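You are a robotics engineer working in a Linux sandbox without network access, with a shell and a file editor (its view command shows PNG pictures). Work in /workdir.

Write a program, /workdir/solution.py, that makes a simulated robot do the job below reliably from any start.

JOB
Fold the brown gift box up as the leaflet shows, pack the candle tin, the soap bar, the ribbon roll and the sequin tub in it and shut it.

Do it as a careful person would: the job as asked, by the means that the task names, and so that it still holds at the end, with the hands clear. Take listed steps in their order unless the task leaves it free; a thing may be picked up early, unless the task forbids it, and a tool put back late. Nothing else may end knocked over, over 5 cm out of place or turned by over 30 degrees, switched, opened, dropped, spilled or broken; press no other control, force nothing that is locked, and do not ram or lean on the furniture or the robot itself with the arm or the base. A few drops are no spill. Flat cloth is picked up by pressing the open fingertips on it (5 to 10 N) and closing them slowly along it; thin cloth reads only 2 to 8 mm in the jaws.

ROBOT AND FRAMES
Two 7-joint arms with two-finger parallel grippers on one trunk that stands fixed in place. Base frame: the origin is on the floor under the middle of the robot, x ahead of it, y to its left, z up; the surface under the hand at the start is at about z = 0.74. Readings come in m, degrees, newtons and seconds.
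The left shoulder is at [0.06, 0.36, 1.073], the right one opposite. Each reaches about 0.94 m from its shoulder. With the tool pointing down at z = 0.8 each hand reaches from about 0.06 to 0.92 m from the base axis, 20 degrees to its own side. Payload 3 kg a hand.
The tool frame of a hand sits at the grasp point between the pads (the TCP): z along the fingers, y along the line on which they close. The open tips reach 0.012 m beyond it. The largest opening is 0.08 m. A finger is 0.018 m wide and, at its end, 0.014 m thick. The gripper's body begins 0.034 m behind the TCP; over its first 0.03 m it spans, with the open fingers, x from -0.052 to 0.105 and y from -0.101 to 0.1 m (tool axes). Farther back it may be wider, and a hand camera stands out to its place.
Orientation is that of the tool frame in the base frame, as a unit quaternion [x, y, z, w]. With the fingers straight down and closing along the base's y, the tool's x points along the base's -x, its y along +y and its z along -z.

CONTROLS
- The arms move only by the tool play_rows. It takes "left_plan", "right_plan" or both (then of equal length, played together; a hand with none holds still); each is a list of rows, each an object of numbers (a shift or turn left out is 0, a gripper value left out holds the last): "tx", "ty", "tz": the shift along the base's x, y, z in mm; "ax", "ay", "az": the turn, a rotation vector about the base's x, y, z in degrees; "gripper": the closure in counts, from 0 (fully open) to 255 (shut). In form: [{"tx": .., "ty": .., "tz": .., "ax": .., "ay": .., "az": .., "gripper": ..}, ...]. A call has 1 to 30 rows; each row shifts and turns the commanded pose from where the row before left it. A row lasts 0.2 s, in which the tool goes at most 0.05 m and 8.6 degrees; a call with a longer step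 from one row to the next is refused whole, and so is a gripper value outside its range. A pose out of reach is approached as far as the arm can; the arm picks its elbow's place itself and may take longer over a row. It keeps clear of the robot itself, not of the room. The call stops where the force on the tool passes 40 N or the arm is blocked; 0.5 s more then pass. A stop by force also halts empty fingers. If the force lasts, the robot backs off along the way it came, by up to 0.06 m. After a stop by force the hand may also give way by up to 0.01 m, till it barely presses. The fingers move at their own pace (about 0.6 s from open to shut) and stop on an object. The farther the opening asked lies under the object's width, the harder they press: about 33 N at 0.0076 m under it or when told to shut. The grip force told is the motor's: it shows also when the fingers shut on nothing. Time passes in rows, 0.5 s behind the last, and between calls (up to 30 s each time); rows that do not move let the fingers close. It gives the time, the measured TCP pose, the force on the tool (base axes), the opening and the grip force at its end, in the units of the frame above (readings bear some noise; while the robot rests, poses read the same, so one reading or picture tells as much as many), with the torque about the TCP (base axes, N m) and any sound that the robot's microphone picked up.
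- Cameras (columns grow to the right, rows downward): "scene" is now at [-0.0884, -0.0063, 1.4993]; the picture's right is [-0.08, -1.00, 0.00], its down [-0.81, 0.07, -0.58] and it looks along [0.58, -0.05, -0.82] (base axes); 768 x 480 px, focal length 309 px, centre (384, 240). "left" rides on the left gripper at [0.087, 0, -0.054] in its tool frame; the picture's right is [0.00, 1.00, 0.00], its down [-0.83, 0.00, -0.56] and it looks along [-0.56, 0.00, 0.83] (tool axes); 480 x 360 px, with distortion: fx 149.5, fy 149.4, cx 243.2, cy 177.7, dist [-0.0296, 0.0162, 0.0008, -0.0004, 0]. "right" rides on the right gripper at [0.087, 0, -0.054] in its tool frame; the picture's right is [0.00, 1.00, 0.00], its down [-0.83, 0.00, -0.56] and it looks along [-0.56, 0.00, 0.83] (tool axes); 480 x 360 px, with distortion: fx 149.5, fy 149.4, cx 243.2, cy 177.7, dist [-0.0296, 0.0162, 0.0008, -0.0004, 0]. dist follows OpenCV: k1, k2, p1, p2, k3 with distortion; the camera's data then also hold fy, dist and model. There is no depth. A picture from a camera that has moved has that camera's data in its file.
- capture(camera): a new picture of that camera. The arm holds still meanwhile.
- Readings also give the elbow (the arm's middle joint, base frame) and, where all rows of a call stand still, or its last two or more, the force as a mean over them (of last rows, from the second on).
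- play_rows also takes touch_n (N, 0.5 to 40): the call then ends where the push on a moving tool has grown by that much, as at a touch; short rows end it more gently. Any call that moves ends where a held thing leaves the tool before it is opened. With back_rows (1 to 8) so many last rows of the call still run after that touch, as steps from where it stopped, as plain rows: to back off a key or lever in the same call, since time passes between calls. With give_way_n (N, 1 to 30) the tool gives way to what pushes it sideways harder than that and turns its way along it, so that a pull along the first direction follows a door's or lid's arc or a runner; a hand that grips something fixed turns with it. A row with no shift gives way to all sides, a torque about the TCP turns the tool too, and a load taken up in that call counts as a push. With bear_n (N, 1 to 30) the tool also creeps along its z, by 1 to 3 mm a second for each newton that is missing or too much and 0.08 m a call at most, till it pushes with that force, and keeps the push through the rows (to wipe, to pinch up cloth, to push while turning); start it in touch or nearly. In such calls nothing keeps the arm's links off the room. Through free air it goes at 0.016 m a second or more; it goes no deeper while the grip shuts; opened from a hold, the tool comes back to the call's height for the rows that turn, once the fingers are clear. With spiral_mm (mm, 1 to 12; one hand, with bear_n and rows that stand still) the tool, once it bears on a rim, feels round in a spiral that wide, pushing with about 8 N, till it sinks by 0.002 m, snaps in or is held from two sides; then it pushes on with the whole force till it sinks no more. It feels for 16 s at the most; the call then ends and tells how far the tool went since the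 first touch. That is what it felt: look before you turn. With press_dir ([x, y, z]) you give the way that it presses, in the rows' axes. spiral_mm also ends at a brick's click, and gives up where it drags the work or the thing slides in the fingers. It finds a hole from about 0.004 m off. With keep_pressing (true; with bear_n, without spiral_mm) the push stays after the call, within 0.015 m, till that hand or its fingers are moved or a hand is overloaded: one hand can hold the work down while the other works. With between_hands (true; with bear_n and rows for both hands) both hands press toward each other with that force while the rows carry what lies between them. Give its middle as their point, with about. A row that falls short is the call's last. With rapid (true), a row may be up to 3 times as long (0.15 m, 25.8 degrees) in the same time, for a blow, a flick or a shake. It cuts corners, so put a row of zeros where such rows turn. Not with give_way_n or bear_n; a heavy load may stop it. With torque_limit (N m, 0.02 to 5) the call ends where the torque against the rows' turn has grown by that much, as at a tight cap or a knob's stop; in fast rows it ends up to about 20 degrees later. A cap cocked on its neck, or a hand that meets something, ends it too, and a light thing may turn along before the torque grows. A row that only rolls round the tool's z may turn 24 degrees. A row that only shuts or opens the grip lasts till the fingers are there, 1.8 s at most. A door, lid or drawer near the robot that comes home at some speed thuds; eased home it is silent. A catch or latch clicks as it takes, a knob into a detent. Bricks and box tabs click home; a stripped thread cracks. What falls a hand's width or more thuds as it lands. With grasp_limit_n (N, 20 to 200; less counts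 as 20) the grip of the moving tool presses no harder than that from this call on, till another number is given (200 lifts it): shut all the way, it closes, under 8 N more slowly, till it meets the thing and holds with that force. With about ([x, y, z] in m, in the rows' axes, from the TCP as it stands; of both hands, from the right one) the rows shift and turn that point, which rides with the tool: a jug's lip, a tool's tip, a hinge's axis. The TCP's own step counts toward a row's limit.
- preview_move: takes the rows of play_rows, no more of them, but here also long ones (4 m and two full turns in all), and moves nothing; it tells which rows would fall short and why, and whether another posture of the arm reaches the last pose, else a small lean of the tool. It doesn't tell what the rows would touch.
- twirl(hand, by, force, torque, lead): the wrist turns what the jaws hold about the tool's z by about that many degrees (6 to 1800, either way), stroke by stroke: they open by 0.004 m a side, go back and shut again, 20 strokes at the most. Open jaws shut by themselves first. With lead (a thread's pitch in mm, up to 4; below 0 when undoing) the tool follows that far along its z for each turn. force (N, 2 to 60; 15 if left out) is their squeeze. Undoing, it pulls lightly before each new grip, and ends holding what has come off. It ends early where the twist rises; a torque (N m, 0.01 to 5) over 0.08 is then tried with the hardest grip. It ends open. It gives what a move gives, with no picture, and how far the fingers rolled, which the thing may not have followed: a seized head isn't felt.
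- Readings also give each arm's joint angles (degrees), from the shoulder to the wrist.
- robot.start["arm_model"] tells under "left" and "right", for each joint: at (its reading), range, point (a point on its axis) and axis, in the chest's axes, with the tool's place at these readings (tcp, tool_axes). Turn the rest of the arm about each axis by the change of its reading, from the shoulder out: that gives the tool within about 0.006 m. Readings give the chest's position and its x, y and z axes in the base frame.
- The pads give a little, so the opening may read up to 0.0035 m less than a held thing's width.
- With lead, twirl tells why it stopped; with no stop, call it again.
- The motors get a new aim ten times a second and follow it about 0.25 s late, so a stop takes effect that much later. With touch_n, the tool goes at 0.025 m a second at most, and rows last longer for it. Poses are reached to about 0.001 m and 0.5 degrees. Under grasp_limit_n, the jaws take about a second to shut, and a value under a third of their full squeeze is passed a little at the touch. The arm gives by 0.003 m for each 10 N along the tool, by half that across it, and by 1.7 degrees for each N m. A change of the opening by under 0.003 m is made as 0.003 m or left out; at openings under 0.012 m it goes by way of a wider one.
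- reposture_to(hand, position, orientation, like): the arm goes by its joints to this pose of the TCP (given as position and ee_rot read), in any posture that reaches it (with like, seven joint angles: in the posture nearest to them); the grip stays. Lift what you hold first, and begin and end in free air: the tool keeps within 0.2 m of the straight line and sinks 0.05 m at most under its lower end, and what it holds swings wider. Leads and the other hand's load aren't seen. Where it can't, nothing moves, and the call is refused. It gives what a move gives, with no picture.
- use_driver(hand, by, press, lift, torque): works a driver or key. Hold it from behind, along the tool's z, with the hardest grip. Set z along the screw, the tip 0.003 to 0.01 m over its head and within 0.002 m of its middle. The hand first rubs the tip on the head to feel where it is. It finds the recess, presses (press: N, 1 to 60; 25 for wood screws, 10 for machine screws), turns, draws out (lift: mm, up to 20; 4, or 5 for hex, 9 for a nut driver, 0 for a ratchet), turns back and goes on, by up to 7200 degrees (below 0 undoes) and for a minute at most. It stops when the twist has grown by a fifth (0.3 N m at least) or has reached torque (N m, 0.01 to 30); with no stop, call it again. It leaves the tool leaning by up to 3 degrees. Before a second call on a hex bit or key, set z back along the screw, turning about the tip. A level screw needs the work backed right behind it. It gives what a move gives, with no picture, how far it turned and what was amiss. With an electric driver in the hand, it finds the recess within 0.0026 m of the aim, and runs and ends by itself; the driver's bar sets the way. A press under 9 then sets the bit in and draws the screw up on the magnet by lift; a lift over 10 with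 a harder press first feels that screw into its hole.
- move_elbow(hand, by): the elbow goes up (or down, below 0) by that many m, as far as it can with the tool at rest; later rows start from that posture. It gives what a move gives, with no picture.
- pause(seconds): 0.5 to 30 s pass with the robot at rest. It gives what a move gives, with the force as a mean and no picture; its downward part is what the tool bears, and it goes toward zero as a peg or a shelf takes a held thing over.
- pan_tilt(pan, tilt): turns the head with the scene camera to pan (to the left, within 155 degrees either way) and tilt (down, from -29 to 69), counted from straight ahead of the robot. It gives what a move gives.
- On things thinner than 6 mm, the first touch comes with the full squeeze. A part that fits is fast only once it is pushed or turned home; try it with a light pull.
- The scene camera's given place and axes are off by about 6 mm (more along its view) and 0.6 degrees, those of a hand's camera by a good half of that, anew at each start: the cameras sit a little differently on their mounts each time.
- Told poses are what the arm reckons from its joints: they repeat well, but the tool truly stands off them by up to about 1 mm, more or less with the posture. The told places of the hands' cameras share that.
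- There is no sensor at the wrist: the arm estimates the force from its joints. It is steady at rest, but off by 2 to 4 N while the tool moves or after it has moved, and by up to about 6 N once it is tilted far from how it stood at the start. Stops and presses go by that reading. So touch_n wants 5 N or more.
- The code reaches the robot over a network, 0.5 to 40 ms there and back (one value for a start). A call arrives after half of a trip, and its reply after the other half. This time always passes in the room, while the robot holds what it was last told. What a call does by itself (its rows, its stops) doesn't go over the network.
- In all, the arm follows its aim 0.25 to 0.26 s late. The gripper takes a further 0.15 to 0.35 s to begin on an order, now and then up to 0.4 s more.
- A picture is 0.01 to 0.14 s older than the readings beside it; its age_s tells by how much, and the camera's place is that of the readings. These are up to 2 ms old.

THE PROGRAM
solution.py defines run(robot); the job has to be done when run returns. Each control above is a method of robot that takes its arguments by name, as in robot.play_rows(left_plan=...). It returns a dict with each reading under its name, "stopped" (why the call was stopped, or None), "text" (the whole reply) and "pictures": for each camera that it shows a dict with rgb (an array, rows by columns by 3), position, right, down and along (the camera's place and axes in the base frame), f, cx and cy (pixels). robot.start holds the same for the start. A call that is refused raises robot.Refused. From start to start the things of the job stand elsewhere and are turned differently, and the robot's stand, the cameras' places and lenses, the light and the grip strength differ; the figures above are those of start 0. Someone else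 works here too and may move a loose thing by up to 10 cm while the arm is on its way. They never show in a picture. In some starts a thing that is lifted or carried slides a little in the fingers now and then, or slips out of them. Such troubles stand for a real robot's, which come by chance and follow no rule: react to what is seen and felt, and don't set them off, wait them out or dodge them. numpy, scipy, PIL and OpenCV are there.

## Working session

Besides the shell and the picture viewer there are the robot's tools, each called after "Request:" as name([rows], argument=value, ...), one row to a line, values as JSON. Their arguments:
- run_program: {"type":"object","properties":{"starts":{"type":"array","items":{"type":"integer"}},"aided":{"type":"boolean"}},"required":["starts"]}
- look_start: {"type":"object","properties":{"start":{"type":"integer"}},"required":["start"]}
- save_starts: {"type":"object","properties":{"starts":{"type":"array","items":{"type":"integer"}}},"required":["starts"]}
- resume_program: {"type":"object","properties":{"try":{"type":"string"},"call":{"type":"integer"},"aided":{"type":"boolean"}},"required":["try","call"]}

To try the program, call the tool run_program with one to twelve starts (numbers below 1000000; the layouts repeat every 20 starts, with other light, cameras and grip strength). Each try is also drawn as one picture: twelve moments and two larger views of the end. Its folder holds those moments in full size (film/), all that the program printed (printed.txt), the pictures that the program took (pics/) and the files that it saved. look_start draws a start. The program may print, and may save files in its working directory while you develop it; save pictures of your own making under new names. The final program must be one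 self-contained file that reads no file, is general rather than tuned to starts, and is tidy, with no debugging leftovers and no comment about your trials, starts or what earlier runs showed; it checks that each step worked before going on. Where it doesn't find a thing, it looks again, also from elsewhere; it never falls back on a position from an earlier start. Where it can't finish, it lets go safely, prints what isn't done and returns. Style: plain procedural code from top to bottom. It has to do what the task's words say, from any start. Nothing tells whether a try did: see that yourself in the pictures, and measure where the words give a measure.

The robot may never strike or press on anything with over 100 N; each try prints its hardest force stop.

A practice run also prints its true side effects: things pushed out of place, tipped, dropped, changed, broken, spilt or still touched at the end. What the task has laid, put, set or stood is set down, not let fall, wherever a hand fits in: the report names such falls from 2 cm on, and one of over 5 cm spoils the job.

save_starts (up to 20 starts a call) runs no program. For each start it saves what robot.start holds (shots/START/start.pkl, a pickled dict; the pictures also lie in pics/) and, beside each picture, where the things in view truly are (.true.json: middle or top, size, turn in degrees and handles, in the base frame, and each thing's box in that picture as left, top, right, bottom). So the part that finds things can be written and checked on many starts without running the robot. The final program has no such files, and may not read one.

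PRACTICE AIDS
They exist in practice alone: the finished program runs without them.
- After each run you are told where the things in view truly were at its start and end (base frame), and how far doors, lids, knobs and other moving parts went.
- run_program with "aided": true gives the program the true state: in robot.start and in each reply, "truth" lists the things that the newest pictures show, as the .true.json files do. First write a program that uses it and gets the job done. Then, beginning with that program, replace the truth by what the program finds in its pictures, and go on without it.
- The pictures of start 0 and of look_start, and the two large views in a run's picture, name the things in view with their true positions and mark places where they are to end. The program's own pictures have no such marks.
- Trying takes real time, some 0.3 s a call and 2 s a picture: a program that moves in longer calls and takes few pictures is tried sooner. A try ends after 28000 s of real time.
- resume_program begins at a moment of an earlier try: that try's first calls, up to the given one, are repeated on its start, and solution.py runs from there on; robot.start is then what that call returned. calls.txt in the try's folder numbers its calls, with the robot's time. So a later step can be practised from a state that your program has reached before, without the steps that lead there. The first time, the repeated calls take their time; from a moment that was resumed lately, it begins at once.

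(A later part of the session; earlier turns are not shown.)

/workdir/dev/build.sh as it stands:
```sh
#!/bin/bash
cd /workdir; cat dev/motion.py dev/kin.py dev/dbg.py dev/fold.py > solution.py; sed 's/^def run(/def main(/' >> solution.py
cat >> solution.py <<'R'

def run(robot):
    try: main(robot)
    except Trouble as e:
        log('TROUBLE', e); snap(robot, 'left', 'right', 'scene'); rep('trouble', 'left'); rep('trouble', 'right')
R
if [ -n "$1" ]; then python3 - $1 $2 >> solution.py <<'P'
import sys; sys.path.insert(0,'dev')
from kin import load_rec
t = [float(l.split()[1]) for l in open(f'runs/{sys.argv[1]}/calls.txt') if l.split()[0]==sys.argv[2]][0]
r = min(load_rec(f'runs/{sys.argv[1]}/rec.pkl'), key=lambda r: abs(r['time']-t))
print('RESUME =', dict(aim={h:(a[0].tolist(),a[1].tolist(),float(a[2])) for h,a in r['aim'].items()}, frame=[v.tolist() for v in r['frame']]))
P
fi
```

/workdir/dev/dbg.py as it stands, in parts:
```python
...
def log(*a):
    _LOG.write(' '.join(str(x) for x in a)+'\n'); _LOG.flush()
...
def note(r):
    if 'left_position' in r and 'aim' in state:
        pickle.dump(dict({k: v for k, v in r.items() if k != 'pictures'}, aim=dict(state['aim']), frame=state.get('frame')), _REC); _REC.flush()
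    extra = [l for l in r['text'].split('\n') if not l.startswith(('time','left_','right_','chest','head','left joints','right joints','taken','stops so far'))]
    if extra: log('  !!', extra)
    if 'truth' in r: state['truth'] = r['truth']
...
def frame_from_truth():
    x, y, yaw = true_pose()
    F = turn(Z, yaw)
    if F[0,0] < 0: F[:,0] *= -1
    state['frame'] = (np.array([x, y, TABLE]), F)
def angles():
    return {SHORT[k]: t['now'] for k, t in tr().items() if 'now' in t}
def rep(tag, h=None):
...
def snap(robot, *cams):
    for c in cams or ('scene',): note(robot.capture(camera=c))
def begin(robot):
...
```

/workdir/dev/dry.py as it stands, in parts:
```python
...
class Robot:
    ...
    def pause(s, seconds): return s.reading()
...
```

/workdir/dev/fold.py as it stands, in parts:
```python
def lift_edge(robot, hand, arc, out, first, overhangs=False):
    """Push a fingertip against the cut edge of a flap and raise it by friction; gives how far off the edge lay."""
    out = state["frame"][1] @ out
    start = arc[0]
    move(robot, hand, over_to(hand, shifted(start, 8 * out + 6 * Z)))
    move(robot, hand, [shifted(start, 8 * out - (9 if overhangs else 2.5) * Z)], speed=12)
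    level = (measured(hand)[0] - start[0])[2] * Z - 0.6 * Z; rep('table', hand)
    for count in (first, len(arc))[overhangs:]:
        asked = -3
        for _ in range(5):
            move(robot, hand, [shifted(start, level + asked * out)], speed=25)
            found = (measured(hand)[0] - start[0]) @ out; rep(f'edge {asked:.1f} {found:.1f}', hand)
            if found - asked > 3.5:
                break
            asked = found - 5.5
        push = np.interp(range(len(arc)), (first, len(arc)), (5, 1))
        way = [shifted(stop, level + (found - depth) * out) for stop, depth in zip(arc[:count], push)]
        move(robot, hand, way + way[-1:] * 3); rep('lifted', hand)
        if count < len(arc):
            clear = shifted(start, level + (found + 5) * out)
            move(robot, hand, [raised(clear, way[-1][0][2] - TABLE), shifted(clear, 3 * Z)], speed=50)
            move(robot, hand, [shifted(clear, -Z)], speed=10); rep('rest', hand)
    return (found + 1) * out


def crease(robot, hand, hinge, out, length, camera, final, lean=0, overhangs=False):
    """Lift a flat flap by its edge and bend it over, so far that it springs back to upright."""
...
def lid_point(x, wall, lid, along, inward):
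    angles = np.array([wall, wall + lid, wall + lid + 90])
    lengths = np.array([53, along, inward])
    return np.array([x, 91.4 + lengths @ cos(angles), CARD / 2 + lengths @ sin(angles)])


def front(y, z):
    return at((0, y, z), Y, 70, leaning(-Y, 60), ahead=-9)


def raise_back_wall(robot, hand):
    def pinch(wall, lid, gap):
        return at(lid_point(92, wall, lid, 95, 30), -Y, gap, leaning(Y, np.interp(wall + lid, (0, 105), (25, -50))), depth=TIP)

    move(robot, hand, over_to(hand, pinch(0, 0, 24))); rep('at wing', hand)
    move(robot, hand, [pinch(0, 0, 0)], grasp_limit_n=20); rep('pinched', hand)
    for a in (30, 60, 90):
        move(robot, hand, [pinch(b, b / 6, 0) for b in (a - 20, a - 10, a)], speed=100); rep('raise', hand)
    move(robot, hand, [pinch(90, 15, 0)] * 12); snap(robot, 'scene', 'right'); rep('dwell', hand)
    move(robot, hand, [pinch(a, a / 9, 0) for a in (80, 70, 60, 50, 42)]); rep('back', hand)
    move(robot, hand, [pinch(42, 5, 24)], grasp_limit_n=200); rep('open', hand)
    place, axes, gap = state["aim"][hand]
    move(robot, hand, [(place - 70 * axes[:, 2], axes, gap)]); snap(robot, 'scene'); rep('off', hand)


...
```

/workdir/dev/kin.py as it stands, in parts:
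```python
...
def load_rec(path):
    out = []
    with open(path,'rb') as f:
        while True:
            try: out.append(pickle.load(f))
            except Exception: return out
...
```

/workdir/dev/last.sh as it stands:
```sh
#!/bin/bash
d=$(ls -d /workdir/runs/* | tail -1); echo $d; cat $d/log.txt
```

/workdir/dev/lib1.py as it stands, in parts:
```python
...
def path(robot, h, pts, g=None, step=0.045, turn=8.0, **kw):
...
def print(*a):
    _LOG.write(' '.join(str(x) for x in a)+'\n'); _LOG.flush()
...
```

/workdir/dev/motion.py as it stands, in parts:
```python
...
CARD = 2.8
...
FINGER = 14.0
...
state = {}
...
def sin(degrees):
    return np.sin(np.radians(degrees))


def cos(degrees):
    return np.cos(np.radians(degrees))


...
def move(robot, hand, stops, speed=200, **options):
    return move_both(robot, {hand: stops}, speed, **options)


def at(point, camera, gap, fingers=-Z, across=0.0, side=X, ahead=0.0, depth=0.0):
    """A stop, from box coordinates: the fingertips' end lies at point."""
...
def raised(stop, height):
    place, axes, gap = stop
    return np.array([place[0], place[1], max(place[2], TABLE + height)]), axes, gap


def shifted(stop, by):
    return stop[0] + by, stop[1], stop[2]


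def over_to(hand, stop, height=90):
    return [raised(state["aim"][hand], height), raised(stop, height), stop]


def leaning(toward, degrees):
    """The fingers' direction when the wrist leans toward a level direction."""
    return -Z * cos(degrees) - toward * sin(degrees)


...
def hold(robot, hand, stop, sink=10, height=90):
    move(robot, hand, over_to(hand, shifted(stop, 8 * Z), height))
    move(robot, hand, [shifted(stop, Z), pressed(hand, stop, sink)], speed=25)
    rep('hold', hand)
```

```bash
cd /workdir; sed -n '/^def main/,/^def run/p' runs/031_start8/solution.py; cut -c1-150 runs/031_start8/log.txt; sed -n '165,196p' runs/031_start8/calls.txt | tr '\n' ';'
```

```text
table t=291.0 l [ 65.6 384.4  11.9] F[-2.5  0.9  6. ] w=0.0 Lbe=87 Ls=89 Lw=89 Rbe=91 Rs=89 Rw=89 in=90 | box [-0.4 -0.6  2. ] -2 0
edge -3.0 -0.9 t=292.2 l [ 66.5 375.4  12.2] F[-1.7  8.8  5.2] w=0.0 Lbe=87 Ls=89 Lw=89 Rbe=91 Rs=89 Rw=89 in=90 | box [-0.4 -0.6  2. ] -2 0
edge -6.4 -1.5 t=292.9 l [ 66.4 374.8  12.2] F[-1.1 14.1  6.1] w=0.0 Lbe=87 Ls=89 Lw=89 Rbe=91 Rs=89 Rw=89 in=90 | box [-0.4 -0.6  2. ] -2 0
lifted t=295.4 l [ 66.6 369.9  28.6] F[-0.6  9.  -1.9] w=0.0 Lbe=87 Ls=89 Lw=89 Rbe=91 Rs=89 Rw=89 flap=22 in=90 | box [-0.4 -0.6  2. ] -2 0
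rest t=297.7 l [ 66.  379.9  11.9] F[-2.9  2.3  5.5] w=0.0 Lbe=87 Ls=89 Lw=89 Rbe=91 Rs=89 Rw=89 flap=5 in=90 | box [-0.4 -0.6  2. ] -2 0
edge -3.0 -1.1 t=298.6 l [ 66.7 375.2  12.1] F[-1.2  5.4  4.3] w=0.0 Lbe=87 Ls=89 Lw=89 Rbe=91 Rs=89 Rw=89 flap=5 in=90 | box [-0.4 -0.6  2. ] -2 0
edge -6.6 -2.3 t=299.4 l [ 66.8 374.   12.1] F[-1.1 11.5  5.4] w=0.0 Lbe=87 Ls=89 Lw=89 Rbe=91 Rs=89 Rw=89 flap=5 in=90 | box [-0.4 -0.6  2. ] -2 0
lifted t=303.7 l [ 66.  351.5  47.9] F[-0.9  3.8 -4.2] w=0.0 Lbe=87 Ls=89 Lw=89 Rbe=91 Rs=89 Rw=89 flap=64 in=90 | box [-1.4 -0.6  2. ] -2 0
bent t=309.9 l [ 67.  297.1  17.4] F[-1.9  6.3 10.8] w=0.0 Lbe=87 Ls=89 Lw=89 Rbe=91 Rs=89 Rw=89 flap=172 in=90 | box [-1.4 -0.6  2. ] -2 0 CLR 20 8.1
done t=312.0 l [ 65.6 340.6  86.9] F[-0.9  3.6 -1.5] w=0.0 Lbe=87 Ls=89 Lw=89 Rbe=91 Rs=89 Rw=89 flap=99 in=90 | box [-1.4 -0.6  2. ] -2 0 CLR 19 8.10
end t=312.0 Lbe=87 Ls=89 Lw=89 Rbe=91 Rs=89 Rw=89 flap=99 in=90 | box [-1.4 -0.6  2. ] -2 0
165 277.8 s play_rows;166 278.5 s play_rows;167 279.2 s play_rows;168 279.9 s play_rows;169 280.7 s play_rows;170 281.5 s play_rows;171 282.3 s play_rows;172 283.0 s play_rows;173 283.7 s play_rows;174 284.4 s play_rows;175 285.2 s play_rows;176 285.9 s play_rows;177 285.9 s capture;178 285.9 s capture;179 285.9 s capture;180 289.7 s play_rows;181 291.0 s play_rows;182 292.2 s play_rows;183 292.9 s play_rows;184 295.4 s play_rows;185 296.8 s play_rows;186 297.7 s play_rows;187 298.6 s play_rows;188 299.4 s play_rows;189 303.7 s play_rows;190 309.9 s play_rows;191 312.0 s play_rows;192 312.0 s capture;193 312.0 s capture;
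```

```bash
cd /workdir; python3 - <<'E'
s = open('dev/fold.py').read()
s = s[:s.index('def raise_back_wall')] + '''def raise_back_wall(robot, hand, sx):
    def pinch(wall, gap):
        return at(lid_point(sx * 92, wall, wall / 5, 125, 24), Y, gap, leaning(Y, 20 - wall))

    move(robot, hand, over_to(hand, pinch(0, 30))); rep('at wing', hand)
    move(robot, hand, [pinch(0, 0)], grasp_limit_n=20); rep('pinched', hand)
    move(robot, hand, [pinch(a, 0) for a in range(5, 56, 5)] + [pinch(55, 0)] * 10, speed=100); rep('raise', hand)
    move(robot, hand, [pinch(a, 0) for a in (45, 35, 22)]); rep('back', hand)
    move(robot, hand, [pinch(22, 30)], grasp_limit_n=200); rep('open', hand)
    move(robot, hand, [shifted(pinch(22, 30), 60 * Z)]); rep('off', hand)


# back wall, lid, distance from the lid's crease, lean, roll, opening
LID_WAY = np.array([(5, 0, 171, 45, 0, 0), (20, 2, 167, 55, 0, 0), (45, 10, 160, 55, 0, 0), (62, 14, 153, 45, 0, 0),
                    (90, 18, 135, 35, 90, 0), (90, 45, 95, 35, 90, 80), (90, 58, 62, 35, 90, 80), (90, 64, 64, 40, 90, 80)])


def lid_push(wall, lid, along, lean, roll, gap):
    point = lid_point(0, wall, lid, along, -CARD / 2 - 8 * abs(sin(wall + lid + lean)))
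    return at(point, -Y * cos(roll) - X * sin(roll), gap, leaning(Y, lean), (gap + FINGER) / 2 * sin(roll), -Y)


def lid_way(first, last):
    stages = np.linspace(first, last, int(abs(last - first) * 6) + 1)
    return [lid_push(*(np.interp(stage, range(len(LID_WAY)), column) for column in LID_WAY.T)) for stage in stages]


def straddle(lid, behind=0):
    return lid_push(90, lid, (87 * cos(104 - lid) - behind - 1) / sin(lid), 104 - lid, 90, 80)


def shut_lid(robot, hand, helper):
    back = state['frame'][1] @ Y
    move(robot, hand, over_to(hand, shifted(lid_way(0, 0)[0], 45 * back), 200)); rep('behind', hand)
    for k in range(4):
        move(robot, hand, lid_way(k, k + 1), speed=100); rep('push', hand)
    move(robot, hand, lid_way(4, 4) * 10); snap(robot, 'scene'); rep('dwell', hand)
    move(robot, hand, lid_way(4, 0.5), speed=150); snap(robot, 'scene'); rep('back', hand)
    for k in range(1, 7):
        move(robot, hand, lid_way(k, k + 1), speed=100); rep('push', hand)
    move(robot, hand, [straddle(64)], speed=30); rep('straddle', hand)
    snap(robot, hand, helper, 'scene')
    move(robot, helper, [front(-90, 59), front(-130, 62), front(-130, 76)], speed=40); rep('helper off', hand)
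    move(robot, hand, [straddle(72)], speed=60); rep('ready', hand)
    snap(robot, helper)
    for p in ((-112, 72), (-99, 63), (-86, 60)):
        move(robot, helper, [front(*p)], speed=30); rep('tuck', helper)
    snap(robot, helper)
    for a in (74, 76, 78):
        move(robot, hand, [straddle(a)]); rep(f'lay {a}', hand)
    move(robot, helper, [front(-110, 62)], speed=30); rep('tucked', helper)
    snap(robot, helper)
    for a in (82, 86, 90, 92, 94):
        move(robot, hand, [straddle(a)], speed=40); rep(f'lay {a}', hand)
    move(robot, hand, [straddle(94)] * 15); rep('dwell', hand)
    for a in (88, 80):
        move(robot, hand, [straddle(a, 5)], speed=40); rep(f'up {a}', hand)
    move(robot, hand, [raised(straddle(80, 15), 170)])
    snap(robot, hand, helper)
    for _ in range(3):
        state['reading'] = robot.pause(seconds=10); note(state['reading']); rep('wait'); log(angles())
'''
open('dev/fold.py','w').write(s)
E
cat > /tmp/r3.py <<'E'

def run(robot):
    begin(robot); snap(robot, 'scene'); frame_from_truth()
    A, B = 'left', 'right'
    crease(robot, A, (56,317.2), Y, 45.5, -X, 135, 0)
    move(robot, A, [at((0, 300, 120), Y, 30)])
    hold(robot, B, front(-90, 56), sink=7, height=110); snap(robot, 'scene'); frame_from_truth()
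    raise_back_wall(robot, A, -1)
    shut_lid(robot, A, B)
    snap(robot, 'left', 'right', 'scene'); rep('end')
E
dev/build.sh 031_start8 179 < /tmp/r3.py; python3 dev/dry.py 031_start8:179
```

```text
== start 031_start8:179
edge -19.5 -19.5  CLR 38 8.18 8.18
edge -25.0 -25.0  CLR 34 8.18 8.18
lifted  CLR 30 8.18 8.18
rest  CLR 34 8.18 8.18
edge -19.5 -19.5  CLR 38 8.18 8.18
edge -25.0 -25.0  CLR 34 8.18 8.18
lifted  CLR 28 8.10 8.18
bent  CLR 19 8.10 8.18
done  CLR 19 8.10 8.18
hold  CLR 1 8.19 8.18
behind  LIM 0 l7 IKERR 38
push  LIM 0 l2 IKERR 47
push  LIM 0 l2 IKERR 46
push  LIM 0 l2 IKERR 20
push  LIM 0 l2 IKERR 7
dwell  LIM 0 l2 IKERR 3
back  LIM 0 l2 IKERR 46
push  LIM 0 l2 IKERR 47
push  LIM 0 l2 IKERR 20
push  LIM 0 l2 IKERR 7
push  LIM 0 l2 IKERR 3
push  LIM 0 l7
push  LIM 0 l7
straddle  LIM 0 l7
ready  LIM 0 l7
lay 74  LIM 0 l7
lay 76  LIM 0 l7
lay 78  LIM 0 l7
lay 82  LIM 0 l7
lay 86  LIM 0 l7
lay 90  LIM 0 l7
lay 92  LIM 0 l7
lay 94  LIM 0 l7
dwell  LIM 0 l7
up 88  LIM 0 l7
up 80  LIM 0 l7
wait  LIM 0 l7
```

```bash
cd /workdir; python3 - <<'E'
s = open('dev/motion.py').read()
s = s.replace('''    return [raised(state["aim"][hand], height), raised(stop, height), stop]
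''', '''    here, there = raised(state["aim"][hand], height), raised(stop, height)
    if np.trace(here[1].T @ there[1]) > -0.5:
        return [here, there, stop]
    return [here, ((here[0] + there[0]) / 2, np.column_stack([-X, Y, -Z]), stop[2]), there, stop]
''')
open('dev/motion.py','w').write(s)
E
sed -i 's/at((0, 300, 120), Y, 30)/at((0, 370, 120), Y, 30)/' /tmp/r3.py
dev/build.sh 031_start8 179 < /tmp/r3.py; python3 dev/dry.py 031_start8:179
```

```text
== start 031_start8:179
edge -19.5 -19.5  CLR 38 8.18 8.18
edge -25.0 -25.0  CLR 34 8.18 8.18
lifted  CLR 30 8.18 8.18
rest  CLR 34 8.18 8.18
edge -19.5 -19.5  CLR 38 8.18 8.18
edge -25.0 -25.0  CLR 34 8.18 8.18
lifted  CLR 28 8.10 8.18
bent  CLR 19 8.10 8.18
done  CLR 19 8.10 8.18
```

Request:
resume_program(try="031_start8", call=179, aided=true)

```text
start 8: the program ran to its end; ended at 298 s after 12 calls; force stops 1, the hardest at 47 N; side effects: fair box is still touched; fair box back is still touched; picture: runs/039_start8/film.png
truly, at the start (base frame, m): brown gift box middle [0.542, -0.087, 0.741], turned -1.0 degrees; candle tin middle [0.615, -0.406, 0.753], turned -20.0 degrees; brown gift box inside top [0.542, -0.085, 0.743], turned -1.0 degrees; soap bar middle [0.544, -0.508, 0.752], turned -123.0 degrees; ribbon roll middle [0.587, 0.372, 0.75], turned 12.0 degrees; sequin tub middle [0.688, 0.34, 0.752], turned -95.0 degrees; brown gift box lid flap middle [0.548, 0.253, 0.741], turned to 0.0 degrees (shut 90.0, open 0.0); brown gift box lid middle [0.546, 0.144, 0.741], turned to 0.0 degrees (shut 90.0, open 0.0); brown gift box inner wall middle [0.54, -0.264, 0.741], turned to -0.0 degrees (shut 90.0, open 0.0); brown gift box left lid wing middle [0.433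, 0.15, 0.741], turned to 0.0 degrees (shut 90.0, open 0.0); brown gift box wall top middle [0.54, -0.235, 0.741], turned to -0.0 degrees (shut 90.0, open 0.0); brown gift box front wall middle [0.541, -0.205, 0.741], turned to -0.0 degrees (shut 90.0, open 0.0); brown gift box right lid wing middle [0.659, 0.146, 0.741], turned to 0.0 degrees (shut 90.0, open 0.0); brown gift box back wall middle [0.544, 0.031, 0.741], turned to -0.0 degrees (shut 90.0, open 0.0); brown gift box left front ear middle [0.418, -0.202, 0.741], turned to -0.0 degrees (shut 90.0, open 0.0); brown gift box right front ear middle [0.664, -0.206, 0.741], turned to -0.0 degrees (shut 90.0, open 0.0)
truly, at the end (base frame, m): brown gift box middle [0.503, -0.082, 0.741], turned -2.0 degrees; candle tin middle [0.615, -0.406, 0.753], turned -20.0 degrees; brown gift box inside top [0.503, -0.08, 0.743], turned -2.0 degrees; soap bar middle [0.544, -0.508, 0.752], turned -123.0 degrees; ribbon roll middle [0.587, 0.372, 0.75], turned 12.0 degrees; sequin tub middle [0.688, 0.34, 0.752], turned -95.0 degrees; brown gift box back wall middle [0.508, 0.036, 0.741], turned to 0.0 degrees (shut 90.0, open 0.0); brown gift box right lid wing middle [0.605, 0.149, 0.762], turned to 89.3 degrees (shut 90.0, open 0.0); brown gift box lid middle [0.512, 0.149, 0.741], turned to -0.0 degrees (shut 90.0, open 0.0); brown gift box right back ear middle [0.574, 0.003, 0.768], turned to 90.8 degrees (shut 90.0, open 0.0); brown gift box left back ear middle [0.439, 0.011, 0.768], turned to 87.0 degrees (shut 90.0, open 0.0); brown gift box lid flap middle [0.517, 0.257, 0.742], turned to 0.5 degrees (shut 90.0, open 0.0); brown gift box left lid wing middle [0.42, 0.156, 0.762], turned to 88.9 degrees (shut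 90.0, open 0.0); brown gift box right side middle [0.6, -0.086, 0.768], turned to 89.2 degrees (shut 90.0, open 0.0); brown gift box left side middle [0.406, -0.078, 0.768], turned to 89.2 degrees (shut 90.0, open 0.0); brown gift box inner wall middle [0.499, -0.167, 0.768], turned to 89.7 degrees (shut 90.0, open 0.0)
truly, parts that move: brown gift box lid flap turns from 90 (shut) to 0 (open) degrees: 0 at the start, 0 to 0.5 on the way, 0.5 at the end; brown gift box lid turns from 90 (shut) to 0 (open) degrees: 0 at the start, 0 to 0 on the way, -0 at the end; brown gift box inner wall turns from 90 (shut) to 0 (open) degrees: -0 at the start, -0 to 89.7 on the way, 89.7 at the end; brown gift box left lid wing turns from 90 (shut) to 0 (open) degrees: 0 at the start, 0 to 88.9 on the way, 88.9 at the end; brown gift box wall top turns from 90 (shut) to 0 (open) degrees: -0 at the start, -0 to 89.6 on the way, 89.6 at the end; brown gift box front wall turns from 90 (shut) to 0 (open) degrees: -0 at the start, -0 to -0 on the way, -0 at the end; brown gift box right lid wing turns from 90 (shut) to 0 (open) degrees: 0 at the start, 0 to 89.3 on the way, 89.3 at the end; brown gift box back wall turns from 90 (shut) to 0 (open) degrees: -0 at the start, -0 to -0 on the way, 0 at the end
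```

```bash
cd /workdir; dev/last.sh | sed -E 's/ (Ls|Rs|in|top|fw|Lfe|Rfe)=(89|90)//g; s/ Lbe=87| Rbe=91//g' | cut -c1-200
```

```text
/workdir/runs/039_start8
table t=288.9 l [ 51.1 362.3  20.3] F[-1.5  0.5 -0.3] w=0.0 Lw=89 Rw=89 | box [-0.4 -0.6  2. ] -2 0
edge -3.0 -25.3 t=290.0 l [ 51.  351.   30.2] F[-2.1 -0.2 -2.3] w=0.0 Lw=89 Rw=89 | box [-0.4 -0.6  2. ] -2 0
edge -30.8 -52.5 t=291.7 l [ 50.4 323.8  30.7] F[-1.2  1.4 -1.7] w=0.0 Lw=89 Rw=89 | box [-0.4 -0.6  2. ] -2 0 CLR 31 8.18 8.18
edge -58.0 -79.5 t=293.5 l [ 50.3 296.9  30.6] F[-0.3  0.6 -0.4] w=0.0 Lw=89 Rw=89 | box [-0.4 -0.6  2. ] -2 0 CLR 19 8.18 8.18
edge -85.0 -106.5 t=295.2 l [ 50.6 269.9  30.3] F[-0.7  1.7 -0.9] w=0.0 Lw=89 Rw=89 | box [-0.4 -0.6  2. ] -2 0 CLR 17 8.18 8.18
edge -112.0 -123.3 t=296.9 l [ 52.4 253.   31.4] F[-1.6 29.9  1.7] w=0.0 Lw=89 Rw=89 | box [-0.3 -3.6  1. ] -2 0 CLR -0 8.22 8.18
  !! ['stopped in row 2 (left hand): the force on the tool passed its limit at 47 N (the readings are from after the stop) (hand on the other arm); the commanded pose is now the measured one']
TROUBLE a hand met something
trouble t=297.8 l [ 54.3 244.6  31.3] F[-0.8  0.4 -0.3] w=0.6 Lw=89 Rw=89 | box [-0.2 -6.6  1. ] -2 0 CLR -10 8.22 8.18
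trouble t=297.8 r [  2.9 130.8  16.4] F[ 0.4 -2.7  2.8] w=79.7 Lw=89 Rw=89 | box [-0.2 -6.6  1. ] -2 0
```

```bash
cd /workdir; python3 - <<'E'
import sys; sys.path.insert(0,'dev')
from kin import load_rec
print([r['time'] for r in load_rec('runs/031_start8/rec.pkl')][:3], [r['time'] for r in load_rec('runs/030_start8/rec.pkl')][-3:])
E
tail -5 runs/030_start8/calls.txt; grep -n RESUME runs/031_start8/solution.py | cut -c1-150
sed -i "s/^print('RESUME =/assert abs(r['time']-t) < 0.15, 'no record at that time'\nprint('RESUME =/" dev/build.sh
python3 - <<'E'
s = open('/workdir/dev/fold.py').read()
s = s.replace("            asked = found - 5.5\n", "            asked = max(found - 5.5, -16)\n")
open('/workdir/dev/fold.py','w').write(s)
E
dev/build.sh 030_start8 179 < /tmp/r3.py; python3 dev/dry.py 030_start8:179; tail -1 solution.py | cut -c1-150
```

```text
[289.7, 291.0, 292.2] [284.4, 285.2, 285.9]
174 284.4 s play_rows
175 285.2 s play_rows
176 285.9 s play_rows
177 285.9 s capture
178 285.9 s capture
243:    if 'RESUME' in globals() and state['reading']['time'] > 5:
244:        state['aim'] = {h: (np.array(a[0]), np.array(a[1]), a[2]) for h, a in RESUME['aim'].items()}
245:        state['frame'] = tuple(map(np.array, RESUME['frame']))
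365:RESUME = {'aim': {'left': ([567.4522673841079, 285.167103357429, 770.006517259949], [[0.024524146304130124, 0.9996989671684555, 0.0007357243891239
        log('TROUBLE', e); snap(robot, 'left', 'right', 'scene'); rep('trouble', 'left'); rep('trouble', 'right')Traceback (most recent call last):
  File "<stdin>", line 3, in <module>
IndexError: list index out of range
Traceback (most recent call last):
  File "/workdir/dev/dry.py", line 37, in <module>
    g = {}; exec(compile(open('/workdir/solution.py').read(),'solution.py','exec'), g); g['run'](Robot(n))
                                                                                                 ~~~~~^^^
  File "/workdir/dev/dry.py", line 10, in __init__
    t = [float(l.split()[1]) for l in open(f'/workdir/runs/{n.split(":")[0]}/calls.txt') if l.split()[0]==n.split(':')[1]][0]
        ~~~~~~~~~~~~~~~~~~~~~~~~~~~~~~~~~~~~~~~~~~~~~~~~~~~~~~~~~~~~~~~~~~~~~~~~~~~~~~~~~~~~~~~~~~~~~~~~~~~~~~~~~~~~~~~~~~^^^
IndexError: list index out of range
```

```bash
cd /workdir; dev/build.sh 030_start8 178 < /tmp/r3.py; python3 dev/dry.py 030_start8:178; tail -1 solution.py | cut -c1-150
```

```text
== start 030_start8:178
edge -16.0 -16.0  CLR 40 8.18 8.18
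edge -16.0 -16.0  CLR 40 8.18 8.18
lifted  CLR 35 8.18 8.18
rest  CLR 39 8.18 8.18
edge -16.0 -16.0  CLR 40 8.18 8.18
edge -16.0 -16.0  CLR 40 8.18 8.18
lifted  CLR 32 8.10 8.18
bent  CLR 18 8.10 8.18
done  CLR 20 8.10 8.18
RESUME = {'aim': {'left': ([567.4522673841079, 285.167103357429, 770.006517259949], [[0.024524146304130124, 0.9996989671684555, 0.0007357243891239037]
```

```bash
cd /workdir; tail -1 solution.py | md5sum; tail -1 runs/031_start8/solution.py | md5sum
```

```text
8adb463b5695878ecdee5e32354651f9  -
8adb463b5695878ecdee5e32354651f9  -
```

Request:
resume_program(try="031_start8", call=179, aided=true)

```text
start 8: the program ran to its end; ended at 428 s after 72 calls; force stops 0; side effects: none; picture: runs/040_start8/film.png
truly, at the start (base frame, m): brown gift box middle [0.542, -0.087, 0.741], turned -1.0 degrees; candle tin middle [0.615, -0.406, 0.753], turned -20.0 degrees; brown gift box inside top [0.542, -0.085, 0.743], turned -1.0 degrees; soap bar middle [0.544, -0.508, 0.752], turned -123.0 degrees; ribbon roll middle [0.587, 0.372, 0.75], turned 12.0 degrees; sequin tub middle [0.688, 0.34, 0.752], turned -95.0 degrees; brown gift box lid flap middle [0.548, 0.253, 0.741], turned to 0.0 degrees (shut 90.0, open 0.0); brown gift box lid middle [0.546, 0.144, 0.741], turned to 0.0 degrees (shut 90.0, open 0.0); brown gift box inner wall middle [0.54, -0.264, 0.741], turned to -0.0 degrees (shut 90.0, open 0.0); brown gift box left lid wing middle [0.433, 0.15, 0.741], turned to 0.0 degrees (shut 90.0, open 0.0); brown gift box wall top middle [0.54, -0.235, 0.741], turned to -0.0 degrees (shut 90.0, open 0.0); brown gift box front wall middle [0.541, -0.205, 0.741], turned to -0.0 degrees (shut 90.0, open 0.0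); brown gift box right lid wing middle [0.659, 0.146, 0.741], turned to 0.0 degrees (shut 90.0, open 0.0); brown gift box back wall middle [0.544, 0.031, 0.741], turned to -0.0 degrees (shut 90.0, open 0.0); brown gift box left front ear middle [0.418, -0.202, 0.741], turned to -0.0 degrees (shut 90.0, open 0.0); brown gift box right front ear middle [0.664, -0.206, 0.741], turned to -0.0 degrees (shut 90.0, open 0.0)
truly, at the end (base frame, m): soap bar middle [0.544, -0.508, 0.752], turned -123.0 degrees; ribbon roll middle [0.587, 0.372, 0.75], turned 12.0 degrees; sequin tub middle [0.688, 0.34, 0.752], turned -95.0 degrees; brown gift box wall top middle [0.499, -0.166, 0.795], turned to 90.0 degrees (shut 90.0, open 0.0); brown gift box front wall middle [0.499, -0.17, 0.768], turned to 89.5 degrees (shut 90.0, open 0.0); brown gift box inner wall middle [0.499, -0.163, 0.768], turned to 89.3 degrees (shut 90.0, open 0.0); brown gift box lid flap middle [0.499, -0.159, 0.766], turned to 88.0 degrees (shut 90.0, open 0.0); brown gift box left front ear middle [0.431, -0.164, 0.768], turned to 89.6 degrees (shut 90.0, open 0.0); brown gift box lid middle [0.502, -0.073, 0.791], turned to 92.2 degrees (shut 90.0, open 0.0); brown gift box back wall middle [0.505, 0.014, 0.768], turned to 90.0 degrees (shut 90.0, open 0.0); brown gift box right lid wing middle [0.594, -0.079, 0.77], turned to 89.3 degrees (shut 90.0, open 0.0); brown gift box left back ear middle [0.437, 0.013, 0.768], turned to 89.6 degrees (shut 90.0, open 0.0); brown gift box left lid wing middle [0.409, -0.073, 0.77], turned to 88.9 degrees (shut 90.0, open 0.0); brown gift box right side middle [0.598, -0.081, 0.768], turned to 89.5 degrees (shut 90.0, open 0.0); brown gift box left side middle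 [0.405, -0.075, 0.768], turned to 89.5 degrees (shut 90.0, open 0.0); gift box leaflet middle [0.93, -0.02, 0.873], turned -100.0 degrees
truly, parts that move: brown gift box lid flap turns from 90 (shut) to 0 (open) degrees: 0 at the start, 0 to 134.3 on the way, 88 at the end; brown gift box lid turns from 90 (shut) to 0 (open) degrees: 0 at the start, -1.3 to 92.2 on the way, 92.2 at the end; brown gift box inner wall turns from 90 (shut) to 0 (open) degrees: -0 at the start, -0 to 89.7 on the way, 89.3 at the end; brown gift box left lid wing turns from 90 (shut) to 0 (open) degrees: 0 at the start, 0 to 90.7 on the way, 88.9 at the end; brown gift box wall top turns from 90 (shut) to 0 (open) degrees: -0 at the start, -0 to 90 on the way, 90 at the end; brown gift box front wall turns from 90 (shut) to 0 (open) degrees: -0 at the start, -0 to 89.5 on the way, 89.5 at the end; brown gift box right lid wing turns from 90 (shut) to 0 (open) degrees: 0 at the start, 0 to 89.3 on the way, 89.3 at the end; brown gift box back wall turns from 90 (shut) to 0 (open) degrees: -0 at the start, -0 to 90.5 on the way, 90 at the end
```

```bash
cd /workdir; dev/last.sh | sed -E 's/ (Ls|Rs|in|top|fw|Lfe|Rfe)=(89|90)//g; s/ Lbe=87| Rbe=91//g' | cut -c1-200
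```

```text
/workdir/runs/040_start8
table t=291.1 l [ 66.1 384.6  11.9] F[-3.3 -0.5  6. ] w=0.0 Lw=89 Rw=89 | box [-0.4 -0.6  2. ] -2 0
edge -3.0 -1.1 t=292.2 l [ 66.5 375.2  12.3] F[-1.1  7.2  4.9] w=0.0 Lw=89 Rw=89 | box [-0.4 -0.6  2. ] -2 0
edge -6.6 -1.5 t=292.9 l [ 66.4 374.8  12.3] F[-1.9 13.   5.3] w=0.0 Lw=89 Rw=89 | box [-0.4 -0.6  2. ] -2 0
lifted t=295.5 l [ 66.4 370.2  28. ] F[-0.5  8.9 -1.3] w=0.0 Lw=89 Rw=89 flap=22 | box [-0.4 -0.6  2. ] -2 0
rest t=297.7 l [ 65.8 379.5  12.2] F[-1.3  1.7  6.1] w=0.0 Lw=89 Rw=89 flap=5 | box [-0.4 -0.6  2. ] -2 0
edge -3.0 -0.5 t=298.6 l [ 66.8 375.8  12.2] F[-0.5  5.1  4.2] w=0.0 Lw=89 Rw=89 flap=5 | box [-0.4 -0.6  2. ] -2 0
edge -6.0 -2.0 t=299.4 l [ 66.8 374.3  12. ] F[-1.  10.   5.6] w=0.0 Lw=89 Rw=89 flap=5 | box [-0.4 -0.6  2. ] -2 0
lifted t=303.7 l [ 66.6 351.9  47.5] F[ 0.6  4.3 -3.7] w=0.0 Lw=89 Rw=89 flap=63 | box [-0.4 -0.6  2. ] -2 0
bent t=309.3 l [ 66.8 308.8  36.6] F[-1.9  5.1  0.2] w=0.0 Lw=89 Rw=89 flap=134 | box [-0.4 -0.6  2. ] -2 0 CLR 22 8.10 8.18
done t=312.2 l [ 67.3 340.6  87.3] F[-2.8  1.4  0. ] w=0.0 Lw=89 Rw=89 flap=76 | box [-0.4 -0.6  2. ] -2 0 CLR 24 8.10 8.18
hold t=320.6 r [ -0.6 -97.5  69.3] F[ 1.7  1.3 22. ] w=69.8 Lw=89 Rw=89 flap=76 | box [-2.4 -0.7  2. ] -2 0
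at wing t=322.6 l [-89.9 274.   35.3] F[-1.2  2.2  0.6] w=30.1 Lw=89 Rw=89 flap=76 | box [-0.3 -0.2  2. ] -2 0
pinched t=324.5 l [-90.5 274.1  35.8] F[-3.6  3.7 -0.1] w=2.9 Lw=90 Rw=89 flap=76 | box [ 0.7 -0.2  2. ] -2 0
raise t=329.2 l [-90.3 144.9 177.3] F[-3.6  4.3 -0.9] w=2.9 Lw=91 Rw=89 bw=56 flap=76 lid=8 | box [ 0.7 -0.2  2. ] -2 0
back t=331.0 l [-89.6 241.4 109.8] F[1.  1.2 1.7] w=2.9 Lw=90 Rw=89 bw=22 flap=76 lid=5 | box [ 0.7 -1.2  1. ] -3 0
open t=332.1 l [-90.  241.6 109.5] F[0.9 1.8 0.6] w=29.8 Lw=89 Rw=89 bw=17 flap=76 | box [ 0.7 -0.2  1. ] -3 0
off t=333.2 l [-90.7 241.5 169. ] F[-0.2  0.6 -1.3] w=29.8 Lw=89 Rw=89 bw=17 flap=76 | box [ 0.7 -0.2  1. ] -3 0
behind t=340.6 l [  1.2 370.   20.5] F[-1.1  0.2  0.2] w=0.0 Lw=89 Rw=89 bw=17 flap=76 | box [ 0.7 -0.2  2. ] -3 0
push t=343.1 l [  1.7 310.8  79.9] F[-2.1  0.1  0.1] w=0.0 Lw=89 Rw=89 bw=22 flap=76 | box [ 0.7 -0.2  2. ] -3 0
push t=345.1 l [  1.8 238.9 170.9] F[-1.1  2.1  1.4] w=0.0 Lw=89 Rw=89 bw=47 flap=76 lid=6 | box [ 0.7 -0.2  2. ] -3 0
push t=347.1 l [  1.3 170.8 203.1] F[-0.2  3.3 -0.5] w=0.0 Lbe=88 Lw=89 Rw=89 bw=64 flap=76 lid=9 | box [ 0.7 -1.2  4. ] -3 1
push t=350.7 l [  1.4  69.2 190.4] F[-2.1  1.7  0.6] w=0.0 Lbe=90 Lw=89 Rw=89 bw=90 flap=76 lid=16 | box [ 0.7 -0.2  2. ] -3 0
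dwell t=353.2 l [  1.8  69.5 190.6] F[-1.7  1.5  0.9] w=0.0 Lbe=90 Lw=89 Rw=89 bw=90 flap=76 lid=16 | box [ 0.7 -0.2  2. ] -3 0
back t=359.8 l [  0.9 319.2  50.7] F[-0.   0.3  1.4] w=0.0 Lw=89 Rw=89 bw=37 flap=76 lid=3 | box [ 0.7 -0.2  1. ] -3 0
push t=362.0 l [  1.5 238.8 170.6] F[-1.3  0.9 -0.4] w=0.0 Lw=89 Rw=89 bw=49 flap=76 lid=4 | box [ 0.7 -0.2  2. ] -3 0
push t=363.9 l [  1.3 171.1 202.8] F[-0.9  3.5  0.8] w=0.0 Lbe=88 Lw=89 Rw=89 bw=67 flap=76 lid=6 | box [ 0.7 -0.2  2. ] -3 0
push t=368.2 l [  0.8  69.1 190.4] F[0.7 2.8 1.6] w=0.0 Lbe=90 Lw=89 Rw=89 bw=90 flap=76 lid=17 | box [ 0.7 -0.2  2. ] -3 0
push t=370.2 l [  0.7  72.9 106.4] F[-1.8  0.7  2. ] w=80.0 Lbe=90 Lw=89 Rw=89 bw=90 flap=76 lid=44 | box [ 0.7 -0.2  1. ] -3 0
push t=372.1 l [ 0.3 86.2 70.9] F[-2.6  1.5  2.8] w=80.0 Lbe=90 Lw=89 Rw=89 bw=90 flap=76 lid=57 | box [ 0.7 -0.2  1. ] -3 0
push t=374.1 l [ 0.7 80.8 64. ] F[-0.6  2.3  3.3] w=80.0 Lbe=90 Lw=89 Rw=89 bw=90 flap=76 lid=63 | box [ 0.7 -0.2  2. ] -3 0
straddle t=375.0 l [ 0.4 72.1 68.1] F[-4.   1.6  1.3] w=80.0 Lbe=90 Lw=89 Rw=89 bw=90 flap=76 lid=64 | box [ 0.7 -0.2  2. ] -3 0
helper off t=377.6 l [ 1.1 72.1 67.8] F[-3.4  0.6  1.7] w=80.0 Lbe=90 Lw=89 bw=90 flap=76 lid=64 | box [ 0.7 -1.2  1. ] -3 0
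ready t=378.5 l [ 1.3 67.3 66. ] F[-1.7  1.2  1.3] w=80.0 Lbe=90 Lw=89 bw=90 flap=76 lid=70 | box [-0.1 -6.2  1. ] -3 0
tuck t=379.8 r [   1.7 -119.3   85.8] F[ 0.5  0.8 -1.6] w=69.8 Lbe=90 Lw=89 bw=90 flap=76 lid=70 | box [-0.1 -6.2  1. ] -2 0
tuck t=381.0 r [   1.1 -106.4   76.1] F[ 0.7 -0.1 -2.4] w=69.8 Lbe=90 Lw=89 bw=90 flap=89 lid=71 | box [-0.1 -5.2  1. ] -2 0
tuck t=382.1 r [  1.9 -94.4  73.6] F[ 0.8 -0.8 -2.5] w=69.8 Lbe=90 Lw=89 bw=90 flap=104 lid=72 | box [-0.2 -3.2  1. ] -2 0
lay 74 t=382.8 l [ 0.9 65.5 65.4] F[-0.1  2.9  1.8] w=80.0 Lbe=90 Lw=89 Rw=89 bw=90 flap=105 lid=74 | box [-0.3 -2.2  1. ] -2 0
lay 76 t=383.6 l [ 1.1 64.5 65.5] F[-2.   2.6  1.2] w=80.0 Lbe=90 Lw=89 Rw=89 bw=89 flap=104 lid=76 | box [ 0.7 -2.2  1. ] -2 0
lay 78 t=384.3 l [ 0.9 64.  63.8] F[-3.6  3.1  2.2] w=80.0 Lbe=90 Lw=89 Rw=89 bw=88 flap=102 lid=80 | box [ 0.7 -2.2  1. ] -2 0
tucked t=385.8 r [   0.9 -117.7   74.9] F[ 1.4 -0.1 -2.7] w=69.8 Lbe=90 Lw=89 Rw=89 bw=88 flap=94 lid=80 | box [ 0.7 -2.2  1. ] -2 0
lay 82 t=386.6 l [ 0.9 61.7 61.6] F[-1.7  1.8  2.5] w=80.0 Lbe=90 Lw=89 Rw=89 bw=89 flap=93 lid=84 | box [ 0.7 -2.2  1. ] -2 0
lay 86 t=387.3 l [ 0.7 59.2 60.5] F[-0.5  0.8  2.7] w=80.0 Lbe=90 Lw=89 Rw=89 bw=90 flap=93 lid=86 | box [ 0.8 -3.2  1. ] -2 0
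lay 90 t=388.0 l [ 0.9 57.6 57.5] F[-0.2  1.  -0.6] w=80.0 Lbe=90 Lw=89 Rw=89 bw=90 flap=90 lid=90 | box [ 0.8 -3.2  1. ] -2 0
lay 92 t=388.8 l [ 0.9 56.4 57.2] F[-1.2  0.5  2.2] w=80.0 Lbe=90 Lw=89 Rw=89 bw=90 flap=88 lid=92 | box [-0.2 -4.2  1. ] -2 0
lay 94 t=389.5 l [ 1.  56.1 57.9] F[-2.4  4.1  6.8] w=80.0 Lbe=90 Lw=89 Rw=89 bw=90 flap=88 lid=92 | box [ 0.8 -4.2  1. ] -2 0
dwell t=393.0 l [ 1.1 56.1 57.9] F[-2.1  3.8  6.2] w=80.0 Lbe=90 Lw=89 Rw=89 bw=90 flap=88 lid=92 | box [ 0.8 -4.2  1. ] -2 0
up 88 t=394.0 l [ 0.6 63.  58.6] F[-0.7  2.   1.7] w=80.0 Lbe=90 Lw=89 Rw=89 bw=90 flap=88 lid=92 | box [ 0.7 -2.2  2. ] -2 0
up 80 t=394.9 l [ 0.6 67.4 61.3] F[-1.8  0.1  1.1] w=80.0 Lbe=90 Lw=89 Rw=89 bw=90 flap=88 lid=92 | box [ 0.7 -2.2  2. ] -2 0
wait t=406.6 Lbe=90 Lw=89 Rw=89 bw=90 flap=88 lid=92 | box [ 0.7 -2.2  2. ] -2 0
{'top': 90.0, 'fw': 89.5, 'in': 89.3, 'flap': 88.0, 'Lfe': 89.6, 'lid': 92.2, 'bw': 90.0, 'Rw': 89.3, 'Lbe': 89.6, 'Lw': 88.9, 'Rs': 89.5, 'Ls': 89.5}
wait t=417.1 Lbe=90 Lw=89 Rw=89 bw=90 flap=88 lid=92 | box [ 0.7 -2.2  2. ] -2 0
{'top': 90.0, 'fw': 89.5, 'in': 89.3, 'flap': 88.0, 'Lfe': 89.6, 'lid': 92.2, 'bw': 90.0, 'Rw': 89.3, 'Lbe': 89.6, 'Lw': 88.9, 'Rs': 89.5, 'Ls': 89.5}
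wait t=427.6 Lbe=90 Lw=89 Rw=89 bw=90 flap=88 lid=92 | box [ 0.7 -2.2  2. ] -2 0
{'top': 90.0, 'fw': 89.5, 'in': 89.3, 'flap': 88.0, 'Lfe': 89.6, 'lid': 92.2, 'bw': 90.0, 'Rw': 89.3, 'Lbe': 89.6, 'Lw': 88.9, 'Rs': 89.5, 'Ls': 89.5}
end t=427.6 Lbe=90 Lw=89 Rw=89 bw=90 flap=88 lid=92
```

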